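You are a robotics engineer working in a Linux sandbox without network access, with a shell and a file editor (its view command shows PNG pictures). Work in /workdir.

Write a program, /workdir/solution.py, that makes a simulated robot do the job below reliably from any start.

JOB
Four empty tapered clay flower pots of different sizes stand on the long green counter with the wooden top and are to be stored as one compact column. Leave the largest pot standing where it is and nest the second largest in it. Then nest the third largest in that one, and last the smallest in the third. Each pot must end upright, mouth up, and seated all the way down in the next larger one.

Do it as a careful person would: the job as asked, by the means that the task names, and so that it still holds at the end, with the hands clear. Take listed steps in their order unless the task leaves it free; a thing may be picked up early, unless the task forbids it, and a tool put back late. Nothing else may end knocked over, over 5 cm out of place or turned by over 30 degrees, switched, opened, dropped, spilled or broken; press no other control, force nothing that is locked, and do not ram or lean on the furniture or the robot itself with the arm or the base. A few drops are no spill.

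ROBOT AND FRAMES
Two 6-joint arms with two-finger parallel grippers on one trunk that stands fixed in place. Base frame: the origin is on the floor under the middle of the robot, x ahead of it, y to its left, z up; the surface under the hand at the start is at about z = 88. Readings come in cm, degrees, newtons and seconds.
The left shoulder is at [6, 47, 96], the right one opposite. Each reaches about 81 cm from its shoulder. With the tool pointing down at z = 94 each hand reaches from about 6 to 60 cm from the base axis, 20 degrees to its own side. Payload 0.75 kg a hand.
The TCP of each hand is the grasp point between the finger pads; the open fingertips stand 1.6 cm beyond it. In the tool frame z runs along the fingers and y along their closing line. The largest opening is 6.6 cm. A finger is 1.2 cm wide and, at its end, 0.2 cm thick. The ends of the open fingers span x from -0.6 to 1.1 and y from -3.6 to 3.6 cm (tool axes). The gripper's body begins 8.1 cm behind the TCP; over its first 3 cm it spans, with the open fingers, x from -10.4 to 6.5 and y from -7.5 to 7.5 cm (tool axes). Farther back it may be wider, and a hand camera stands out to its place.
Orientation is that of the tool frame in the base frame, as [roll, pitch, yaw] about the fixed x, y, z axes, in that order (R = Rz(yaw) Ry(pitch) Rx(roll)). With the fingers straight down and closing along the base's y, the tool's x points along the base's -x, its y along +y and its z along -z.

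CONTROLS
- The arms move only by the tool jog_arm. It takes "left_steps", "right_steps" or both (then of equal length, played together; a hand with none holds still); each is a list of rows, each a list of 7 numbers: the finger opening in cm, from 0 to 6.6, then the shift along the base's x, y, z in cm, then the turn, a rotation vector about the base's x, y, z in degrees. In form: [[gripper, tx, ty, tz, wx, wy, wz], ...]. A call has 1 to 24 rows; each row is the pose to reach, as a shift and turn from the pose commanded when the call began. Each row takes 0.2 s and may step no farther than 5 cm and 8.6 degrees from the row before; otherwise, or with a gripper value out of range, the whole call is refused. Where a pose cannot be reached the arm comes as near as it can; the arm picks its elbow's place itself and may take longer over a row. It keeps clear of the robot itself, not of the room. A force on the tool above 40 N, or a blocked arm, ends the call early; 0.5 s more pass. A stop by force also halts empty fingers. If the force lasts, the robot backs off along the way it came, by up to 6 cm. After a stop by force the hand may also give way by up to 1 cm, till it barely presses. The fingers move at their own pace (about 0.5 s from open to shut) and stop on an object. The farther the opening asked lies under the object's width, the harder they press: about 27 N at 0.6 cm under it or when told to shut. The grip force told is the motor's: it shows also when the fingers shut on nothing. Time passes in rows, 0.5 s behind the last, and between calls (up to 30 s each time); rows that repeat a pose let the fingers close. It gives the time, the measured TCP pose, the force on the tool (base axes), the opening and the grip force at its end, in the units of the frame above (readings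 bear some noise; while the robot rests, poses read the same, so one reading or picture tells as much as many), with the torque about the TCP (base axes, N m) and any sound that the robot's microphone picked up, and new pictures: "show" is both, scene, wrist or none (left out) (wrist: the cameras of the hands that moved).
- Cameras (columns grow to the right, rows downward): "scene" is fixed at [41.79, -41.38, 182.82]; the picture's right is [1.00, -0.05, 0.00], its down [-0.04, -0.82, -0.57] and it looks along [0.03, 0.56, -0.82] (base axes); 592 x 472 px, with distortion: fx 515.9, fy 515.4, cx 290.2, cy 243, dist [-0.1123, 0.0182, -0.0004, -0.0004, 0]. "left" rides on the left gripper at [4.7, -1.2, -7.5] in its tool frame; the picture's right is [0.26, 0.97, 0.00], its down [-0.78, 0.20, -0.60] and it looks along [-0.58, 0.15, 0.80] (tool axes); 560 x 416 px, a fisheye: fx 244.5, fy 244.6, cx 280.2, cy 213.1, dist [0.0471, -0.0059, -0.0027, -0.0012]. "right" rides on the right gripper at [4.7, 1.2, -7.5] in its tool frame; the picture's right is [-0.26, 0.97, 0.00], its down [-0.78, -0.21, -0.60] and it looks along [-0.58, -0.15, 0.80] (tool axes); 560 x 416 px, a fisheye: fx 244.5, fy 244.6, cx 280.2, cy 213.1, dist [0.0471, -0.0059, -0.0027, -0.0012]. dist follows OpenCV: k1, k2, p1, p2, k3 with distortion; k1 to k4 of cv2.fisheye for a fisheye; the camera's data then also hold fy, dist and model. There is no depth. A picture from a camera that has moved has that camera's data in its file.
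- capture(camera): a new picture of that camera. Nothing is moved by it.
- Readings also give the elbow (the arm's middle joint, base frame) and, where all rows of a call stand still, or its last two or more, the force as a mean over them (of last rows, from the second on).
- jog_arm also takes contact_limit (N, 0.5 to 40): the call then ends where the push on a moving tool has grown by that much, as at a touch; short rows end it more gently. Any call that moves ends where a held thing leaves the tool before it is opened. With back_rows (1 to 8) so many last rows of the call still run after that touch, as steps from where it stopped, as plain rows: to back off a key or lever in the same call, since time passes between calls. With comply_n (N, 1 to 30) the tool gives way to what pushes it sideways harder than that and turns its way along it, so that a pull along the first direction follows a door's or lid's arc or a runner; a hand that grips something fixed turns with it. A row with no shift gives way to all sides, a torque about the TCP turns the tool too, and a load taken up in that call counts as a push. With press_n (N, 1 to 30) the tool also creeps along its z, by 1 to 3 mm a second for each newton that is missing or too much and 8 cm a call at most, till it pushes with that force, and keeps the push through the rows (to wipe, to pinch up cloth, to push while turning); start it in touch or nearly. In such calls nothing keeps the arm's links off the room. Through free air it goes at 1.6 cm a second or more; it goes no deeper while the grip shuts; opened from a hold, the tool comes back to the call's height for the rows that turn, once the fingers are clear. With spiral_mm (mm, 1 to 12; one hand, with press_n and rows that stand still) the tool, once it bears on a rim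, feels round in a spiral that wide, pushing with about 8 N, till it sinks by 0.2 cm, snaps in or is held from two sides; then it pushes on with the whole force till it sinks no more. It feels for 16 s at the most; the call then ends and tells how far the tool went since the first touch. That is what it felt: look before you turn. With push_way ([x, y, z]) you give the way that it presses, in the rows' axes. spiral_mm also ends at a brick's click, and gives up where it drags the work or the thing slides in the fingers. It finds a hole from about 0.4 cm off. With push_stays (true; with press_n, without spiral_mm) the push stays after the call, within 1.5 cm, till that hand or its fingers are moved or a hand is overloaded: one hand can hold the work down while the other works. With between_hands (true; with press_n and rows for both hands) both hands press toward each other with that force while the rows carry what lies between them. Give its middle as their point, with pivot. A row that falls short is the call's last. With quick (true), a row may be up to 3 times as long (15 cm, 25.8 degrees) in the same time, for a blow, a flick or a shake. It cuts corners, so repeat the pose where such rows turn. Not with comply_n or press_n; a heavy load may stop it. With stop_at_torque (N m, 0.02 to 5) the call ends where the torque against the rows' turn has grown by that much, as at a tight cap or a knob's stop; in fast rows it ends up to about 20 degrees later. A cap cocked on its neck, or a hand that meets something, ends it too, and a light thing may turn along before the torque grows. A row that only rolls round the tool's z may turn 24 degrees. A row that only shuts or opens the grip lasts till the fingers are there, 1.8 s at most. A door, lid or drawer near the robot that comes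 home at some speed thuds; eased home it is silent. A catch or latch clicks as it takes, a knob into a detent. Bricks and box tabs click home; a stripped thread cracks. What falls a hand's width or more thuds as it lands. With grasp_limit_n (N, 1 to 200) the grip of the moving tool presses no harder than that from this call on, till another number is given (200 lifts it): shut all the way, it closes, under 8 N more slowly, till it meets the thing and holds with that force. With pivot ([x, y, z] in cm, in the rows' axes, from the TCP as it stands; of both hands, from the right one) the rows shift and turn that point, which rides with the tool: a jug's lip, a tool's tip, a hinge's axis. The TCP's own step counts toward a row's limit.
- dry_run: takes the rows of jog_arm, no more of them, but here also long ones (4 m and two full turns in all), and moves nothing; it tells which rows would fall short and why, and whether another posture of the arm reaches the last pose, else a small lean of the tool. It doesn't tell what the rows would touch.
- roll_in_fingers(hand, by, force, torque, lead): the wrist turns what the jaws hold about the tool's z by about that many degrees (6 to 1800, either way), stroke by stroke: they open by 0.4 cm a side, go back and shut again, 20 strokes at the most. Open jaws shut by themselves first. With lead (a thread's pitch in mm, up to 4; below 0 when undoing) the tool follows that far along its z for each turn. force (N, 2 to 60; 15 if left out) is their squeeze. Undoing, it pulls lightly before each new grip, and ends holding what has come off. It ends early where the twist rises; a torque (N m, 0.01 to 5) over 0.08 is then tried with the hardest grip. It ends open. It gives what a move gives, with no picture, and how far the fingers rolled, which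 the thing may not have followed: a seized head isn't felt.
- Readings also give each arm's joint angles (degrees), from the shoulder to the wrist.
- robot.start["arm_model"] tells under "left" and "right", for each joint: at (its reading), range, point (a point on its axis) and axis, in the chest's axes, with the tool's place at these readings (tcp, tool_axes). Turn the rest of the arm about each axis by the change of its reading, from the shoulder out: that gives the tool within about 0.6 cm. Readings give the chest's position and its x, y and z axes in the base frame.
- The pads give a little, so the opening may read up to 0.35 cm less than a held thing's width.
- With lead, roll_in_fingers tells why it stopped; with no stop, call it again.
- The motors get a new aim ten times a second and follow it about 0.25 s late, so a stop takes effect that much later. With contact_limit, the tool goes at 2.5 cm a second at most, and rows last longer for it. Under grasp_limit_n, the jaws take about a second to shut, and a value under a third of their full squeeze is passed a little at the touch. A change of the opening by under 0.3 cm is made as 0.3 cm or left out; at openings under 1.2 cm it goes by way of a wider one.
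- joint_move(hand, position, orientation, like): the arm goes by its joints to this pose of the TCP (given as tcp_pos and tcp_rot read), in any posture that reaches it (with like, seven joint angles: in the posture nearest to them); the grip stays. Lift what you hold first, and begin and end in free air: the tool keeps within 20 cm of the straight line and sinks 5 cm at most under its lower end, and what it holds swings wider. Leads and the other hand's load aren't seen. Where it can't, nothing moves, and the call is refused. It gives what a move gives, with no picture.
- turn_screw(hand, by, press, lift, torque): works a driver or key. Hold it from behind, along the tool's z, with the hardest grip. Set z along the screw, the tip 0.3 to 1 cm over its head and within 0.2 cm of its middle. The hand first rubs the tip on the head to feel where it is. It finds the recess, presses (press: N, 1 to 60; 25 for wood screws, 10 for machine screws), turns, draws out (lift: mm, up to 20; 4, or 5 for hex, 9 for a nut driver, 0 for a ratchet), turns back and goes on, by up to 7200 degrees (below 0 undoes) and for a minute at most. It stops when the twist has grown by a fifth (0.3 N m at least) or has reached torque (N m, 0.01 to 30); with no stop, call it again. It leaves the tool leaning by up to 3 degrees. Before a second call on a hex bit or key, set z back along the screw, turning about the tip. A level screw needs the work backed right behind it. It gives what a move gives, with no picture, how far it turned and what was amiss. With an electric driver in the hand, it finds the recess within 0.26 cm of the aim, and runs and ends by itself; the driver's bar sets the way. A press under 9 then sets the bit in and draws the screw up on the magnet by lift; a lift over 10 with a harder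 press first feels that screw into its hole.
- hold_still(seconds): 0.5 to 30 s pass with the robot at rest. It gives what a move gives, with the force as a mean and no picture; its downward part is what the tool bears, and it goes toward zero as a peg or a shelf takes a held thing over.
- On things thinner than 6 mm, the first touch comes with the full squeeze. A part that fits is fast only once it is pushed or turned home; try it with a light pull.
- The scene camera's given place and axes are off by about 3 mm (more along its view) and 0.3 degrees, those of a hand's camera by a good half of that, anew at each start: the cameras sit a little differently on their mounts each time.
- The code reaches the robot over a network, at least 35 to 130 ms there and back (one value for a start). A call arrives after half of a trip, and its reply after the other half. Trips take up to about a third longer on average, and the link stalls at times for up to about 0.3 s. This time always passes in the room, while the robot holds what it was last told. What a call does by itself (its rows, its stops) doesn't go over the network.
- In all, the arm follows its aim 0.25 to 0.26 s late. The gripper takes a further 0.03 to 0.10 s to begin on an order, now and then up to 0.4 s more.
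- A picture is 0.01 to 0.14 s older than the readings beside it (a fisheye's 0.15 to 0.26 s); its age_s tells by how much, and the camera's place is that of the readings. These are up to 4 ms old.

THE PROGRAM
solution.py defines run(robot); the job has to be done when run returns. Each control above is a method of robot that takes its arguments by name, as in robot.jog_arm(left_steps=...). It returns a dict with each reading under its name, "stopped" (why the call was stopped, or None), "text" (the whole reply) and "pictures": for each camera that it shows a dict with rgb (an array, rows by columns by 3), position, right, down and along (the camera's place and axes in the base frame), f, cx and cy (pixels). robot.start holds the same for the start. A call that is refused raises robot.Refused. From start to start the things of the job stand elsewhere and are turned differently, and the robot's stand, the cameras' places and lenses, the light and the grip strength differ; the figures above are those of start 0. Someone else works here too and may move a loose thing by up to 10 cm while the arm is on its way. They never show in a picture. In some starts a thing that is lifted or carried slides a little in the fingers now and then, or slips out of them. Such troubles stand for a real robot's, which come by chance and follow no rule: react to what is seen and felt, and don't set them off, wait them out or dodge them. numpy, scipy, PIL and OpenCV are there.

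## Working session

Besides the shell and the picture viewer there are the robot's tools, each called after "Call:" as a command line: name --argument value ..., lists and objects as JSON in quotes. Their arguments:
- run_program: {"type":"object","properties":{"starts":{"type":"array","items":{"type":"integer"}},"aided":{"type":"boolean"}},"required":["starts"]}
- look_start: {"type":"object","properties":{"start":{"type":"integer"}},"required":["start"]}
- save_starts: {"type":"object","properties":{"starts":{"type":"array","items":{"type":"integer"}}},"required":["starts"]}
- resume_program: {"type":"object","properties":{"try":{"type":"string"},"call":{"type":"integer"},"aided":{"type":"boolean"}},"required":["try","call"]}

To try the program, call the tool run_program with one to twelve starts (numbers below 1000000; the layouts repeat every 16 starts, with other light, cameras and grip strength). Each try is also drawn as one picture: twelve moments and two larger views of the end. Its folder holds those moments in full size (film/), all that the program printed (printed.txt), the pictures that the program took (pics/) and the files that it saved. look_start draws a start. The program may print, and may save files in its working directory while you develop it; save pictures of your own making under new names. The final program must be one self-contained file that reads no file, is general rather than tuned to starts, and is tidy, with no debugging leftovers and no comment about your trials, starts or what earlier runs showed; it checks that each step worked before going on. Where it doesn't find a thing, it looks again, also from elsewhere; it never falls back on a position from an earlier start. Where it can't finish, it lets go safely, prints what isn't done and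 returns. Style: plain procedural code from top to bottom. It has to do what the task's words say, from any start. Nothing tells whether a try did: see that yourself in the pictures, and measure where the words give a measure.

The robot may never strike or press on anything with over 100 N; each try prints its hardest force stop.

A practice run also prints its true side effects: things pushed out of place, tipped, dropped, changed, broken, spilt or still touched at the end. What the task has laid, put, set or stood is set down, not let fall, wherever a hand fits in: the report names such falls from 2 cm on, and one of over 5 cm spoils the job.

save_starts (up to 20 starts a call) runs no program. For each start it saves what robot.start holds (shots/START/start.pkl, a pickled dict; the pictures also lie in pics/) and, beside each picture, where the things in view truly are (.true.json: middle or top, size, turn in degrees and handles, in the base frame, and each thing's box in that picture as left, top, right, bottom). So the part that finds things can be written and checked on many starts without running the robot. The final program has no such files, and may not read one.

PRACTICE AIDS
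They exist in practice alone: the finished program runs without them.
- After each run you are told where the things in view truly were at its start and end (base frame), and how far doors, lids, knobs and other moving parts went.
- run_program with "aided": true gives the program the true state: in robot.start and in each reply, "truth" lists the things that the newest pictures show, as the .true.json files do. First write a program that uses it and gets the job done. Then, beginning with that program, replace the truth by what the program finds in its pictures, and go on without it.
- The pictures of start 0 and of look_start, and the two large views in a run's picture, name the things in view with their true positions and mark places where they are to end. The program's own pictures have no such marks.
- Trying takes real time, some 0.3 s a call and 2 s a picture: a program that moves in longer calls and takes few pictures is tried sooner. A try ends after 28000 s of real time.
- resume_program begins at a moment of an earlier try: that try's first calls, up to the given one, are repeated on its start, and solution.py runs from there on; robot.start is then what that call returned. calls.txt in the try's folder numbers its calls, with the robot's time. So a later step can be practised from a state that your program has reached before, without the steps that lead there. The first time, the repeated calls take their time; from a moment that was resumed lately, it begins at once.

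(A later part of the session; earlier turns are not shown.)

Call:
run_program --starts '[112,113,114,115,116,117,118,119,121,122,123,127]'

```text
start 112: the program ran to its end; ended at 260 s after 147 calls; force stops 0; side effects: none; picture: runs/050_start112/film.png
truly, at the start (base frame, cm): clay pot middle [38.8, 6.1, 92.0], turned 137.0 degrees; clay pot middle [67.5, -15.3, 91.1], turned -100.0 degrees; clay pot top [38.8, 6.1, 88.5], turned 137.0 degrees; clay pot middle [43.6, -11.6, 90.7], turned -49.0 degrees; clay pot top [67.5, -15.3, 88.5], turned -100.0 degrees; clay pot middle [58.9, 3.8, 92.9], turned 113.0 degrees
truly, at the end (base frame, cm): clay pot middle [58.3, 4.0, 92.9], turned 151.0 degrees; clay pot top [58.3, 4.0, 88.5], turned 106.0 degrees; clay pot middle [58.3, 4.0, 92.6], turned -74.0 degrees; clay pot top [58.3, 4.1, 89.4], turned 151.0 degrees; clay pot middle [58.3, 4.0, 94.0], turned -29.0 degrees; clay pot top [58.3, 4.1, 89.9], turned -74.0 degrees; slice of bread middle [37.4, -63.0, 88.7]; kettle lid middle [60.1, -53.5, 109.5], turned to -0.0 degrees (shut 0.0, open 82.0); kettle switch middle [50.3, -58.7, 91.8], turned to 0.0 degrees (shut 0.0, open 14.0); kettle middle [60.0, -56.3, 99.4], turned -90.0 degrees; kettle base middle [60.0, -53.2, 89.1], turned -90.0 degrees; slice of bread middle [37.4, -78.0, 88.7]
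truly, parts that move: coffee mill crank turns from 0 (shut) to 360 (open) degrees: 0 at the start, 0 to 0 on the way, 0 at the end; kettle lid turns from 0 (shut) to 82 (open) degrees: -0 at the start, -0 to -0 on the way, -0 at the end; Bougies drawer slides from 0 (shut) to 409 (open) mm: 0 at the start, 0 to 0 on the way, 0 at the end; kettle switch turns from 0 (shut) to 14 (open) degrees: 0 at the start, 0 to 0 on the way, 0 at the end; Bouchons drawer slides from 0 (shut) to 409 (open) mm: 0 at the start, 0 to 0 on the way, 0 at the end; Moules drawer slides from 0 (shut) to 409 (open) mm: 0 at the start, 0 to 0 on the way, 0 at the end

start 113: the program ran to its end; ended at 188 s after 126 calls; force stops 0; side effects: none; picture: runs/050_start113/film.png
truly, at the start (base frame, cm): clay pot middle [29.2, -0.5, 92.0], turned 57.0 degrees; clay pot middle [55.9, -26.6, 91.1], turned -19.0 degrees; clay pot top [29.2, -0.5, 88.5], turned 57.0 degrees; clay pot middle [36.6, -26.7, 90.7], turned 53.0 degrees; clay pot top [55.9, -26.6, 88.5], turned -19.0 degrees; batter jug middle [36.9, 39.8, 93.0], turned 30.0 degrees; waffle iron lid middle [47.8, 67.0, 98.0], turned to -0.0 degrees (shut 0.0, open 105.0); coffee mill crank middle [65.5, -33.8, 109.5], turned to 0.0 degrees (shut 0.0, open 360.0); waffle iron middle [49.5, 67.0, 92.7], turned -90.0 degrees; clay pot middle [50.3, -6.0, 92.9], turned 122.0 degrees; cream jug middle [62.6, 32.6, 94.0], turned 10.0 degrees
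truly, at the end (base frame, cm): clay pot middle [50.0, -6.4, 92.9], turned 39.0 degrees; clay pot top [50.0, -6.4, 88.5], turned 129.0 degrees; clay pot middle [50.0, -6.4, 92.6], turned -6.0 degrees; clay pot top [50.0, -6.4, 89.4], turned 39.0 degrees; clay pot middle [50.0, -6.4, 94.0], turned 84.0 degrees; clay pot top [50.0, -6.4, 89.9], turned -6.0 degrees; batter jug middle [36.9, 39.8, 93.0], turned 30.0 degrees; waffle iron lid middle [47.8, 67.0, 98.0], turned to -0.0 degrees (shut 0.0, open 105.0); kettle lid middle [55.1, -68.5, 109.5], turned to -0.0 degrees (shut 0.0, open 82.0); waffle iron middle [49.5, 67.0, 92.7], turned -90.0 degrees; kettle switch middle [45.3, -73.7, 91.8], turned to 0.0 degrees (shut 0.0, open 14.0); kettle middle [55.0, -71.3, 99.4], turned -90.0 degrees; slice of bread middle [32.4, -78.0, 88.7]; coffee mill crank middle [65.5, -33.8, 109.5], turned to 0.0 degrees (shut 0.0, open 360.0); kettle base middle [55.0, -68.2, 89.1], turned -90.0 degrees; cream jug middle [62.6, 32.6, 94.0], turned 10.0 degrees
truly, parts that move: waffle iron lid turns from 0 (shut) to 105 (open) degrees: -0 at the start, -0 to -0 on the way, -0 at the end; coffee mill crank turns from 0 (shut) to 360 (open) degrees: 0 at the start, 0 to 0 on the way, 0 at the end; Bougies drawer slides from 0 (shut) to 409 (open) mm: 0 at the start, 0 to 0 on the way, 0 at the end; kettle lid turns from 0 (shut) to 82 (open) degrees: -0 at the start, -0 to -0 on the way, -0 at the end; Bouchons drawer slides from 0 (shut) to 409 (open) mm: 0 at the start, 0 to 0 on the way, 0 at the end; Moules drawer slides from 0 (shut) to 409 (open) mm: 0 at the start, 0 to 0 on the way, 0 at the end; waffle iron switch turns from 0 (shut) to 48 (open) degrees: 0 at the start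, 0 to 0 on the way, 0 at the end; kettle switch turns from 0 (shut) to 14 (open) degrees: 0 at the start, 0 to 0 on the way, 0 at the end

start 114: the program ran to its end; ended at 239 s after 156 calls; force stops 0; side effects: none; picture: runs/050_start114/film.png
truly, at the start (base frame, cm): clay pot middle [34.2, 8.9, 92.0], turned 96.0 degrees; clay pot middle [65.6, -35.4, 91.1], turned -61.0 degrees; clay pot top [34.2, 8.9, 88.5], turned 96.0 degrees; clay pot middle [47.5, -32.4, 90.7], turned 107.0 degrees; clay pot top [65.6, -35.4, 88.5], turned -61.0 degrees; batter jug middle [41.9, 39.8, 93.0], turned 30.0 degrees; waffle iron lid middle [52.8, 67.0, 98.0], turned to -0.0 degrees (shut 0.0, open 105.0); clay pot middle [53.8, -7.7, 92.9], turned 18.0 degrees; waffle iron middle [54.5, 67.0, 92.7], turned -90.0 degrees
truly, at the end (base frame, cm): clay pot middle [54.6, -8.0, 92.9], turned 54.0 degrees; clay pot top [54.6, -7.9, 88.5], turned 9.0 degrees; clay pot middle [54.6, -8.0, 92.6], turned -36.0 degrees; clay pot top [54.6, -8.0, 89.4], turned 54.0 degrees; clay pot middle [54.6, -8.0, 94.0], turned 99.0 degrees; clay pot top [54.6, -8.0, 89.9], turned -36.0 degrees; batter jug middle [41.9, 39.8, 93.0], turned 30.0 degrees; waffle iron lid middle [52.8, 67.0, 98.0], turned to -0.0 degrees (shut 0.0, open 105.0); kettle lid middle [60.1, -68.5, 109.5], turned to -0.0 degrees (shut 0.0, open 82.0); slice of bread middle [37.4, -78.0, 88.7]; kettle switch middle [50.3, -73.7, 91.8], turned to 0.0 degrees (shut 0.0, open 14.0); waffle iron middle [54.5, 67.0, 92.7], turned -90.0 degrees; kettle middle [60.0, -71.3, 99.4], turned -90.0 degrees; coffee mill crank middle [70.5, -33.8, 109.5], turned to 0.0 degrees (shut 0.0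, open 360.0)
truly, parts that move: waffle iron lid turns from 0 (shut) to 105 (open) degrees: -0 at the start, -0 to -0 on the way, -0 at the end; coffee mill crank turns from 0 (shut) to 360 (open) degrees: 0 at the start, 0 to 0 on the way, 0 at the end; Bougies drawer slides from 0 (shut) to 409 (open) mm: 0 at the start, 0 to 0 on the way, 0 at the end; Moules drawer slides from 0 (shut) to 409 (open) mm: 0 at the start, 0 to 0 on the way, 0 at the end; Bouchons drawer slides from 0 (shut) to 409 (open) mm: 0 at the start, 0 to 0 on the way, 0 at the end; Serviettes drawer slides from 0 (shut) to 409 (open) mm: 0 at the start, 0 to 0 on the way, 0 at the end; kettle lid turns from 0 (shut) to 82 (open) degrees: -0 at the start, -0 to -0 on the way, -0 at the end; kettle switch turns from 0 (shut) to 14 (open) degrees: 0 at the start, 0 to 0 on the way, 0 at the end

start 115: the program ran to its end; ended at 230 s after 142 calls; force stops 0; side effects: none; picture: runs/050_start115/film.png
truly, at the start (base frame, cm): clay pot middle [33.1, 22.0, 92.0], turned 67.0 degrees; clay pot middle [58.7, -25.7, 91.1], turned -40.0 degrees; clay pot top [33.1, 22.0, 88.5], turned 67.0 degrees; clay pot middle [32.8, -5.9, 90.7], turned -20.0 degrees; clay pot top [58.7, -25.7, 88.5], turned -40.0 degrees; clay pot middle [48.1, -1.5, 92.9], turned -179.0 degrees; coffee mill crank middle [65.5, -23.8, 109.5], turned to 0.0 degrees (shut 0.0, open 360.0)
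truly, at the end (base frame, cm): clay pot middle [47.6, -1.1, 92.9], turned 54.0 degrees; clay pot top [47.6, -1.1, 88.5], turned -171.0 degrees; clay pot middle [47.6, -1.1, 92.6], turned -36.0 degrees; clay pot top [47.6, -1.1, 89.4], turned 54.0 degrees; clay pot middle [47.6, -1.1, 94.0], turned 9.0 degrees; clay pot top [47.6, -1.1, 89.9], turned -36.0 degrees; kettle lid middle [55.1, -58.5, 109.5], turned to -0.0 degrees (shut 0.0, open 82.0); kettle switch middle [45.3, -63.7, 91.8], turned to 0.0 degrees (shut 0.0, open 14.0); slice of bread middle [32.4, -68.0, 88.7]; kettle middle [55.0, -61.3, 99.4], turned -90.0 degrees; kettle base middle [55.0, -58.2, 89.1], turned -90.0 degrees; cream jug middle [62.6, 42.6, 94.0], turned 10.0 degrees; slice of bread middle [32.4, -83.0, 88.7]; coffee mill crank middle [65.5, -23.8, 109.5], turned to 0.0 degrees (shut 0.0, open 360.0)
truly, parts that move: coffee mill crank turns from 0 (shut) to 360 (open) degrees: 0 at the start, 0 to 0 on the way, 0 at the end; waffle iron lid turns from 0 (shut) to 105 (open) degrees: -0 at the start, -0 to -0 on the way, -0 at the end; kettle lid turns from 0 (shut) to 82 (open) degrees: -0 at the start, -0 to -0 on the way, -0 at the end; Bougies drawer slides from 0 (shut) to 409 (open) mm: 0 at the start, 0 to 0 on the way, 0 at the end; Moules drawer slides from 0 (shut) to 409 (open) mm: 0 at the start, 0 to 0 on the way, 0 at the end; Bouchons drawer slides from 0 (shut) to 409 (open) mm: 0 at the start, 0 to 0 on the way, 0 at the end; Serviettes drawer slides from 0 (shut) to 409 (open) mm: 0 at the start, 0 to 0 on the way, 0 at the end; kettle switch turns from 0 (shut) to 14 (open) degrees: 0 at the start, 0 to 0 on the way, 0 at the end

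start 116: the program ran to its end; ended at 359 s after 225 calls; force stops 0; side effects: none; picture: runs/050_start116/film.png
truly, at the start (base frame, cm): clay pot middle [33.7, 1.9, 92.0], turned -3.0 degrees; clay pot middle [66.2, -16.6, 91.1], turned -90.0 degrees; clay pot top [33.7, 1.9, 88.5], turned -3.0 degrees; clay pot middle [40.4, -10.9, 90.7], turned 79.0 degrees; clay pot top [66.2, -16.6, 88.5], turned -90.0 degrees; batter jug middle [41.9, 44.8, 93.0], turned 30.0 degrees; clay pot middle [52.5, 0.2, 92.9], turned 113.0 degrees; waffle iron lid middle [52.8, 72.0, 98.0], turned to -0.0 degrees (shut 0.0, open 105.0); waffle iron middle [54.5, 72.0, 92.7], turned -90.0 degrees
truly, at the end (base frame, cm): clay pot middle [52.7, 0.1, 92.9], turned -26.0 degrees; clay pot top [52.7, 0.1, 88.5], turned 109.0 degrees; clay pot middle [52.7, 0.1, 92.6], turned -71.0 degrees; clay pot top [52.7, 0.1, 89.4], turned -26.0 degrees; clay pot middle [52.7, 0.1, 94.0], turned 19.0 degrees; clay pot top [52.7, 0.1, 89.9], turned -71.0 degrees; batter jug middle [41.9, 44.8, 93.0], turned 30.0 degrees; kettle lid middle [60.1, -63.5, 109.5], turned to -0.0 degrees (shut 0.0, open 82.0); slice of bread middle [37.4, -73.0, 88.7]; kettle switch middle [50.3, -68.7, 91.8], turned to 0.0 degrees (shut 0.0, open 14.0); waffle iron lid middle [52.8, 72.0, 98.0], turned to -0.0 degrees (shut 0.0, open 105.0); kettle middle [60.0, -66.3, 99.4], turned -90.0 degrees; kettle base middle [60.0, -63.2, 89.1], turned -90.0 degrees; waffle iron middle [54.5, 72.0, 92.7], turned -90.0 degrees
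truly, parts that move: waffle iron lid turns from 0 (shut) to 105 (open) degrees: -0 at the start, -0 to -0 on the way, -0 at the end; coffee mill crank turns from 0 (shut) to 360 (open) degrees: 0 at the start, 0 to 0 on the way, 0 at the end; kettle lid turns from 0 (shut) to 82 (open) degrees: -0 at the start, -0 to -0 on the way, -0 at the end; Bougies drawer slides from 0 (shut) to 409 (open) mm: 0 at the start, 0 to 0 on the way, 0 at the end; Bouchons drawer slides from 0 (shut) to 409 (open) mm: 0 at the start, 0 to 0 on the way, 0 at the end; Moules drawer slides from 0 (shut) to 409 (open) mm: 0 at the start, 0 to 0 on the way, 0 at the end; kettle switch turns from 0 (shut) to 14 (open) degrees: 0 at the start, 0 to 0 on the way, 0 at the end; waffle iron switch turns from 0 (shut) to 48 (open) degrees: 0 at the start, 0 to 0 on the way, 0 at the end

start 117: the program ran to its end; ended at 322 s after 209 calls; force stops 0; side effects: none; picture: runs/050_start117/film.png
truly, at the start (base frame, cm): clay pot middle [36.6, 15.0, 92.0], turned 40.0 degrees; clay pot top [54.9, 0.4, 88.5], turned -89.0 degrees; clay pot middle [57.0, -12.5, 91.1], turned 159.0 degrees; clay pot top [36.6, 15.0, 88.5], turned 40.0 degrees; clay pot middle [38.8, -5.9, 90.7], turned 25.0 degrees; clay pot top [57.0, -12.5, 88.5], turned 159.0 degrees; clay pot middle [54.9, 0.4, 92.9], turned -89.0 degrees; coffee mill crank middle [70.6, -18.8, 109.5], turned to 0.0 degrees (shut 0.0, open 360.0)
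truly, at the end (base frame, cm): clay pot middle [54.5, 0.6, 92.9], turned 53.0 degrees; clay pot top [54.5, 0.6, 88.5], turned -82.0 degrees; clay pot middle [54.5, 0.6, 92.6], turned -172.0 degrees; clay pot top [54.5, 0.6, 89.4], turned 53.0 degrees; clay pot middle [54.5, 0.6, 93.8], turned 53.0 degrees; clay pot top [54.5, 0.6, 89.9], turned -172.0 degrees; slice of bread middle [37.4, -63.0, 88.7]; kettle lid middle [60.1, -53.5, 109.5], turned to -0.0 degrees (shut 0.0, open 82.0); kettle switch middle [50.4, -58.7, 91.8], turned to 0.0 degrees (shut 0.0, open 14.0); kettle middle [60.0, -56.3, 99.4], turned -90.0 degrees; kettle base middle [60.0, -53.2, 89.1], turned -90.0 degrees; slice of bread middle [37.4, -78.0, 88.7]
truly, parts that move: coffee mill crank turns from 0 (shut) to 360 (open) degrees: 0 at the start, 0 to 0 on the way, 0 at the end; kettle lid turns from 0 (shut) to 82 (open) degrees: -0 at the start, -0 to -0 on the way, -0 at the end; Bougies drawer slides from 0 (shut) to 409 (open) mm: 0 at the start, 0 to 0 on the way, 0 at the end; kettle switch turns from 0 (shut) to 14 (open) degrees: 0 at the start, 0 to 0 on the way, 0 at the end; Bouchons drawer slides from 0 (shut) to 409 (open) mm: 0 at the start, 0 to 0 on the way, 0 at the end; Serviettes drawer slides from 0 (shut) to 409 (open) mm: 0 at the start, 0 to 0 on the way, 0 at the end; Moules drawer slides from 0 (shut) to 409 (open) mm: 0 at the start, 0 to 0 on the way, 0 at the end

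start 118: the program ran to its end; ended at 249 s after 165 calls; force stops 0; side effects: none; picture: runs/050_start118/film.png
truly, at the start (base frame, cm): clay pot middle [33.6, 0.7, 92.0], turned 96.0 degrees; clay pot middle [64.3, -35.3, 91.1], turned -152.0 degrees; clay pot top [33.6, 0.7, 88.5], turned 96.0 degrees; clay pot middle [49.3, -19.8, 90.7], turned 27.0 degrees; clay pot top [64.3, -35.3, 88.5], turned -152.0 degrees; batter jug middle [41.9, 44.8, 93.0], turned 30.0 degrees; waffle iron lid middle [52.8, 72.0, 98.0], turned to -0.0 degrees (shut 0.0, open 105.0); waffle iron middle [54.5, 72.0, 92.7], turned -90.0 degrees
truly, at the end (base frame, cm): clay pot middle [59.4, -5.0, 92.9], turned 73.0 degrees; clay pot top [59.4, -5.0, 88.5], turned 163.0 degrees; clay pot middle [59.4, -5.0, 92.6], turned -152.0 degrees; clay pot middle [59.4, -5.0, 94.0], turned 28.0 degrees; batter jug middle [41.9, 44.8, 93.0], turned 30.0 degrees; kettle lid middle [60.1, -63.5, 109.5], turned to -0.0 degrees (shut 0.0, open 82.0); slice of bread middle [37.4, -73.0, 88.7]; kettle switch middle [50.3, -68.7, 91.8], turned to 0.0 degrees (shut 0.0, open 14.0); waffle iron lid middle [52.8, 72.0, 98.0], turned to -0.0 degrees (shut 0.0, open 105.0); kettle middle [60.0, -66.3, 99.4], turned -90.0 degrees; kettle base middle [60.0, -63.2, 89.1], turned -90.0 degrees
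truly, parts that move: waffle iron lid turns from 0 (shut) to 105 (open) degrees: -0 at the start, -0 to -0 on the way, -0 at the end; coffee mill crank turns from 0 (shut) to 360 (open) degrees: 0 at the start, 0 to 0 on the way, 0 at the end; Bougies drawer slides from 0 (shut) to 409 (open) mm: 0 at the start, 0 to 0 on the way, 0 at the end; kettle lid turns from 0 (shut) to 82 (open) degrees: -0 at the start, -0 to -0 on the way, -0 at the end; Bouchons drawer slides from 0 (shut) to 409 (open) mm: 0 at the start, 0 to 0 on the way, 0 at the end; Moules drawer slides from 0 (shut) to 409 (open) mm: 0 at the start, 0 to 0 on the way, 0 at the end; kettle switch turns from 0 (shut) to 14 (open) degrees: 0 at the start, 0 to 0 on the way, 0 at the end

start 119: the program ran to its end; ended at 206 s after 134 calls; force stops 0; side effects: none; picture: runs/050_start119/film.png
truly, at the start (base frame, cm): clay pot middle [37.6, -3.9, 92.0], turned -115.0 degrees; clay pot middle [63.9, -33.9, 91.1], turned -96.0 degrees; clay pot top [37.6, -3.9, 88.5], turned -115.0 degrees; clay pot middle [36.1, -21.4, 90.7], turned -45.0 degrees; clay pot top [63.9, -33.9, 88.5], turned -96.0 degrees; batter jug middle [41.9, 39.8, 93.0], turned 30.0 degrees; waffle iron lid middle [52.8, 67.0, 98.0], turned to -0.0 degrees (shut 0.0, open 105.0); clay pot middle [50.7, -10.3, 92.9], turned 92.0 degrees; waffle iron middle [54.5, 67.0, 92.7], turned -90.0 degrees; coffee mill crank middle [70.5, -33.8, 109.5], turned to 0.0 degrees (shut 0.0, open 360.0)
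truly, at the end (base frame, cm): clay pot middle [51.1, -10.7, 92.9], turned -97.0 degrees; clay pot top [51.1, -10.7, 88.5], turned 83.0 degrees; clay pot middle [51.1, -10.7, 92.6], turned -97.0 degrees; clay pot top [51.1, -10.7, 89.4], turned -97.0 degrees; clay pot middle [51.1, -10.7, 94.0], turned -7.0 degrees; clay pot top [51.0, -10.7, 89.9], turned -97.0 degrees; batter jug middle [41.9, 39.8, 93.0], turned 30.0 degrees; waffle iron lid middle [52.8, 67.0, 98.0], turned to -0.0 degrees (shut 0.0, open 105.0); waffle iron middle [54.5, 67.0, 92.7], turned -90.0 degrees; slice of bread middle [37.4, -78.0, 88.7]; kettle middle [60.0, -71.3, 99.4], turned -90.0 degrees; coffee mill crank middle [70.5, -33.8, 109.5], turned to 0.0 degrees (shut 0.0, open 360.0)
truly, parts that move: waffle iron lid turns from 0 (shut) to 105 (open) degrees: -0 at the start, -0 to -0 on the way, -0 at the end; coffee mill crank turns from 0 (shut) to 360 (open) degrees: 0 at the start, 0 to 0 on the way, 0 at the end; Bougies drawer slides from 0 (shut) to 409 (open) mm: 0 at the start, 0 to 0 on the way, 0 at the end; Moules drawer slides from 0 (shut) to 409 (open) mm: 0 at the start, 0 to 0 on the way, 0 at the end; Bouchons drawer slides from 0 (shut) to 409 (open) mm: 0 at the start, 0 to 0 on the way, 0 at the end; waffle iron switch turns from 0 (shut) to 48 (open) degrees: 0 at the start, 0 to 0 on the way, 0 at the end

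start 121: the program ran to its end; ended at 263 s after 163 calls; force stops 0; side effects: none; picture: runs/050_start121/film.png
truly, at the start (base frame, cm): clay pot middle [28.4, 22.9, 92.0], turned -5.0 degrees; clay pot middle [59.9, -18.3, 91.1], turned 87.0 degrees; clay pot top [28.4, 22.9, 88.5], turned -5.0 degrees; clay pot middle [36.5, -1.6, 90.7], turned 126.0 degrees; clay pot top [59.9, -18.3, 88.5], turned 87.0 degrees; kettle lid middle [55.1, -48.5, 109.5], turned to -0.0 degrees (shut 0.0, open 82.0); kettle switch middle [45.3, -53.7, 91.8], turned to 0.0 degrees (shut 0.0, open 14.0); slice of bread middle [32.4, -58.0, 88.7]; kettle middle [55.0, -51.3, 99.4], turned -90.0 degrees; kettle base middle [55.0, -48.2, 89.1], turned -90.0 degrees; clay pot middle [54.0, 6.4, 92.9], turned -35.0 degrees; slice of bread middle [32.4, -73.0, 88.7]
truly, at the end (base frame, cm): clay pot middle [53.8, 6.9, 92.9], turned -39.0 degrees; clay pot top [53.8, 6.9, 88.5], turned -39.0 degrees; clay pot middle [53.7, 6.9, 92.6], turned 96.0 degrees; clay pot top [53.8, 6.9, 89.4], turned -39.0 degrees; clay pot middle [53.7, 6.9, 94.0], turned 141.0 degrees; clay pot top [53.7, 6.9, 89.9], turned 96.0 degrees; kettle lid middle [55.1, -48.5, 109.5], turned to -0.0 degrees (shut 0.0, open 82.0); batter jug middle [36.9, 59.8, 93.0], turned 30.0 degrees; slice of bread middle [32.4, -58.0, 88.7]; kettle switch middle [45.3, -53.7, 91.8], turned to 0.0 degrees (shut 0.0, open 14.0); kettle middle [55.0, -51.3, 99.4], turned -90.0 degrees; slice of bread middle [32.4, -73.0, 88.7]; kettle base middle [55.0, -48.2, 89.1], turned -90.0 degrees; cream jug middle [62.6, 52.6, 94.0], turned 10.0 degrees; Bouchons drawer middle [49.2, 45.0, 75.6],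 slid to 0.0 (shut 0.0, open 40.9)
truly, parts that move: kettle lid turns from 0 (shut) to 82 (open) degrees: -0 at the start, -0 to -0 on the way, -0 at the end; kettle switch turns from 0 (shut) to 14 (open) degrees: 0 at the start, 0 to 0 on the way, 0 at the end; Bouchons drawer slides from 0 (shut) to 409 (open) mm: 0 at the start, 0 to 0 on the way, 0 at the end; coffee mill crank turns from 0 (shut) to 360 (open) degrees: 0 at the start, 0 to 0 on the way, 0 at the end; Bougies drawer slides from 0 (shut) to 409 (open) mm: 0 at the start, 0 to 0 on the way, 0 at the end; Moules drawer slides from 0 (shut) to 409 (open) mm: 0 at the start, 0 to 0 on the way, 0 at the end; Serviettes drawer slides from 0 (shut) to 409 (open) mm: 0 at the start, 0 to 0 on the way, 0 at the end

start 122: the program ran to its end; ended at 324 s after 187 calls; force stops 0; side effects: none; picture: runs/050_start122/film.png
truly, at the start (base frame, cm): clay pot middle [42.0, 9.2, 92.0], turned -125.0 degrees; clay pot middle [72.7, -15.3, 91.1], turned 154.0 degrees; clay pot top [42.0, 9.2, 88.5], turned -125.0 degrees; clay pot middle [55.8, -15.9, 90.7], turned 131.0 degrees; clay pot top [72.7, -15.3, 88.5], turned 154.0 degrees; clay pot middle [60.0, 5.7, 92.9], turned -175.0 degrees
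truly, at the end (base frame, cm): clay pot middle [59.8, 5.6, 92.9], turned -119.0 degrees; clay pot top [59.8, 5.6, 88.5], turned -164.0 degrees; clay pot middle [59.8, 5.6, 92.6], turned -164.0 degrees; clay pot top [59.8, 5.6, 89.4], turned -119.0 degrees; clay pot middle [59.8, 5.6, 94.0], turned 151.0 degrees; clay pot top [59.9, 5.6, 89.9], turned -164.0 degrees; slice of bread middle [42.4, -58.0, 88.7]; batter jug middle [46.9, 59.8, 93.0], turned 30.0 degrees; kettle switch middle [55.3, -53.7, 91.8], turned to 0.0 degrees (shut 0.0, open 14.0); kettle lid middle [65.1, -48.5, 109.5], turned to -0.0 degrees (shut 0.0, open 82.0); slice of bread middle [42.4, -73.0, 88.7]; kettle middle [65.0, -51.3, 99.4], turned -90.0 degrees; kettle base middle [65.0, -48.2, 89.1], turned -90.0 degrees
truly, parts that move: kettle lid turns from 0 (shut) to 82 (open) degrees: -0 at the start, -0 to -0 on the way, -0 at the end; coffee mill crank turns from 0 (shut) to 360 (open) degrees: 0 at the start, 0 to 0 on the way, 0 at the end; kettle switch turns from 0 (shut) to 14 (open) degrees: 0 at the start, 0 to 0 on the way, 0 at the end; Bougies drawer slides from 0 (shut) to 409 (open) mm: 0 at the start, 0 to 0 on the way, 0 at the end; Moules drawer slides from 0 (shut) to 409 (open) mm: 0 at the start, 0 to 0 on the way, 0 at the end

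start 123: the program ran to its end; ended at 230 s after 135 calls; force stops 0; side effects: none; picture: runs/050_start123/film.png
truly, at the start (base frame, cm): clay pot middle [34.3, 8.6, 92.0], turned 1.0 degrees; clay pot middle [55.6, -20.2, 91.1], turned 134.0 degrees; clay pot top [34.3, 8.6, 88.5], turned 1.0 degrees; clay pot middle [35.7, -8.3, 90.7], turned 39.0 degrees; clay pot top [55.6, -20.2, 88.5], turned 134.0 degrees; batter jug middle [41.9, 54.8, 93.0], turned 30.0 degrees; clay pot middle [52.9, 2.9, 92.9], turned 11.0 degrees; coffee mill crank middle [70.5, -18.8, 109.5], turned to 0.0 degrees (shut 0.0, open 360.0)
truly, at the end (base frame, cm): clay pot middle [53.0, 2.3, 92.9], turned 3.0 degrees; clay pot top [53.0, 2.3, 88.5], turned 3.0 degrees; clay pot middle [53.1, 2.3, 92.6], turned 138.0 degrees; clay pot top [53.0, 2.3, 89.4], turned 3.0 degrees; clay pot middle [53.1, 2.3, 93.9], turned 48.0 degrees; clay pot top [53.1, 2.3, 89.9], turned 138.0 degrees; batter jug middle [41.9, 54.8, 93.0], turned 30.0 degrees; slice of bread middle [37.4, -63.0, 88.7]; kettle lid middle [60.1, -53.5, 109.5], turned to -0.0 degrees (shut 0.0, open 82.0); kettle switch middle [50.3, -58.7, 91.8], turned to 0.0 degrees (shut 0.0, open 14.0); kettle middle [60.0, -56.3, 99.4], turned -90.0 degrees; kettle base middle [60.0, -53.2, 89.1], turned -90.0 degrees; slice of bread middle [37.4, -78.0, 88.7]
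truly, parts that move: coffee mill crank turns from 0 (shut) to 360 (open) degrees: 0 at the start, 0 to 0 on the way, 0 at the end; kettle lid turns from 0 (shut) to 82 (open) degrees: -0 at the start, -0 to -0 on the way, -0 at the end; kettle switch turns from 0 (shut) to 14 (open) degrees: 0 at the start, 0 to 0 on the way, 0 at the end; Bougies drawer slides from 0 (shut) to 409 (open) mm: 0 at the start, 0 to 0 on the way, 0 at the end; Bouchons drawer slides from 0 (shut) to 409 (open) mm: 0 at the start, 0 to 0 on the way, 0 at the end; Moules drawer slides from 0 (shut) to 409 (open) mm: 0 at the start, 0 to 0 on the way, 0 at the end

start 127: the program ran to its end; ended at 121 s after 60 calls; force stops 0; side effects: none; picture: runs/050_start127/film.png
truly, at the start (base frame, cm): clay pot middle [32.3, 6.8, 92.0], turned 70.0 degrees; clay pot top [45.5, -12.3, 88.5], turned -23.0 degrees; clay pot middle [68.2, -17.5, 91.1], turned -28.0 degrees; clay pot top [32.3, 6.8, 88.5], turned 70.0 degrees; clay pot middle [32.6, -18.0, 90.7], turned 6.0 degrees; clay pot top [68.2, -17.5, 88.5], turned -28.0 degrees; batter jug middle [36.9, 39.8, 93.0], turned 30.0 degrees; clay pot middle [45.5, -12.3, 92.9], turned -23.0 degrees; waffle iron lid middle [47.8, 67.0, 98.0], turned to -0.0 degrees (shut 0.0, open 105.0); waffle iron middle [49.5, 67.0, 92.7], turned -90.0 degrees; coffee mill crank middle [65.5, -33.8, 109.5], turned to 0.0 degrees (shut 0.0, open 360.0); cream jug middle [62.6, 32.6, 94.0], turned 10.0 degrees
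truly, at the end (base frame, cm): clay pot middle [46.3, -12.4, 92.9], turned 60.0 degrees; clay pot top [46.3, -12.4, 88.5], turned -30.0 degrees; clay pot middle [68.3, -17.7, 91.1], turned -27.0 degrees; clay pot top [46.3, -12.4, 89.4], turned 60.0 degrees; clay pot middle [32.6, -18.0, 90.7], turned 6.0 degrees; clay pot top [68.3, -17.7, 88.5], turned -27.0 degrees; batter jug middle [36.9, 39.8, 93.0], turned 30.0 degrees; waffle iron lid middle [47.8, 67.0, 98.0], turned to -0.0 degrees (shut 0.0, open 105.0); kettle lid middle [55.1, -68.5, 109.5], turned to -0.0 degrees (shut 0.0, open 82.0); waffle iron middle [49.5, 67.0, 92.7], turned -90.0 degrees; kettle switch middle [45.3, -73.7, 91.8], turned to 0.0 degrees (shut 0.0, open 14.0); kettle middle [55.0, -71.3, 99.4], turned -90.0 degrees; slice of bread middle [32.4, -78.0, 88.7]; coffee mill crank middle [65.5, -33.8, 109.5], turned to 0.0 degrees (shut 0.0, open 360.0); kettle base middle [55.0, -68.2, 89.1], turned -90.0 degrees; cream jug middle [62.6, 32.6, 94.0], turned 10.0 degrees
truly, parts that move: waffle iron lid turns from 0 (shut) to 105 (open) degrees: -0 at the start, -0 to -0 on the way, -0 at the end; coffee mill crank turns from 0 (shut) to 360 (open) degrees: 0 at the start, 0 to 0 on the way, 0 at the end; Bougies drawer slides from 0 (shut) to 409 (open) mm: 0 at the start, 0 to 0 on the way, 0 at the end; Moules drawer slides from 0 (shut) to 409 (open) mm: 0 at the start, 0 to 0 on the way, 0 at the end; Bouchons drawer slides from 0 (shut) to 409 (open) mm: 0 at the start, 0 to 0 on the way, 0 at the end; Serviettes drawer slides from 0 (shut) to 409 (open) mm: 0 at the start, 0 to 0 on the way, 0 at the end; waffle iron switch turns from 0 (shut) to 48 (open) degrees: 0 at the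 start, 0 to 0 on the way, 0 at the end; kettle lid turns from 0 (shut) to 82 (open) degrees: -0 at the start, -0 to -0 on the way, -0 at the end
Not done: the pot of 7 cm is not seated in the column.
Not done: the pot of 6 cm is not seated in the column.
```

```bash
cd /workdir; ls; ls runs/050_start127 runs/050_start127/pics; cat runs/050_start127/printed.txt; cat runs/050_start127/calls.txt | cut -c1-200
```

```text
build.py
dev
pics
runs
shots
solution.py
src
start0
tmp
runs/050_start127:
calls.txt
film
film.png
pics
printed.txt
solution.py

runs/050_start127/pics:
000_left.json
000_left.png
000_right.json
000_right.png
000_scene.json
000_scene.png
001_scene.json
001_scene.png
002_scene.json
002_scene.png
006_right.json
006_right.png
010_right.json
010_right.png
012_right.json
012_right.png
015_right.json
015_right.png
019_right.json
019_right.png
025_right.json
025_right.png
029_right.json
029_right.png
033_right.json
033_right.png
035_scene.json
035_scene.png
037_right.json
037_right.png
040_right.json
040_right.png
042_right.json
042_right.png
045_right.json
045_right.png
047_right.json
047_right.png
055_right.json
055_right.png
062_right.json
062_right.png
068_right.json
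068_right.png
073_right.json
073_right.png
Not done: the pot of 7 cm is not seated in the column.
Not done: the pot of 6 cm is not seated in the column.
1 0.1 s capture
2 1.1 s capture
3 2.3 s jog_arm
4 7.3 s jog_arm
5 7.4 s capture
6 9.2 s jog_arm
7 13.2 s jog_arm
8 13.2 s capture
9 16.1 s jog_arm
10 16.2 s capture
11 18.2 s jog_arm
12 18.3 s capture
13 22.1 s jog_arm
14 23.3 s jog_arm
15 23.4 s capture
16 24.9 s jog_arm
17 27.2 s jog_arm
18 28.9 s jog_arm
19 32.8 s jog_arm
20 32.9 s capture
21 35.8 s jog_arm
22 37.4 s jog_arm
23 37.4 s capture
24 39.6 s jog_arm
25 41.2 s jog_arm
26 41.2 s capture
27 42.9 s jog_arm
28 43.0 s capture
29 45.6 s jog_arm
30 45.7 s capture
31 49.8 s jog_arm
32 49.9 s capture
33 54.5 s jog_arm
34 54.5 s capture
35 57.3 s jog_arm
36 57.4 s capture
37 60.0 s jog_arm
38 60.1 s capture
39 62.5 s jog_arm
40 63.9 s jog_arm
41 66.2 s jog_arm
42 67.6 s jog_arm
43 70.3 s jog_arm
44 70.4 s capture
45 79.0 s jog_arm
46 84.6 s jog_arm
47 86.1 s jog_arm
48 87.7 s jog_arm
49 87.7 s capture
50 91.3 s jog_arm
51 98.5 s jog_arm
52 101.2 s jog_arm
53 101.3 s capture
54 104.0 s jog_arm
55 105.6 s jog_arm
56 107.2 s jog_arm
57 107.2 s capture
58 110.8 s jog_arm
59 119.1 s jog_arm
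60 120.9 s jog_arm
```

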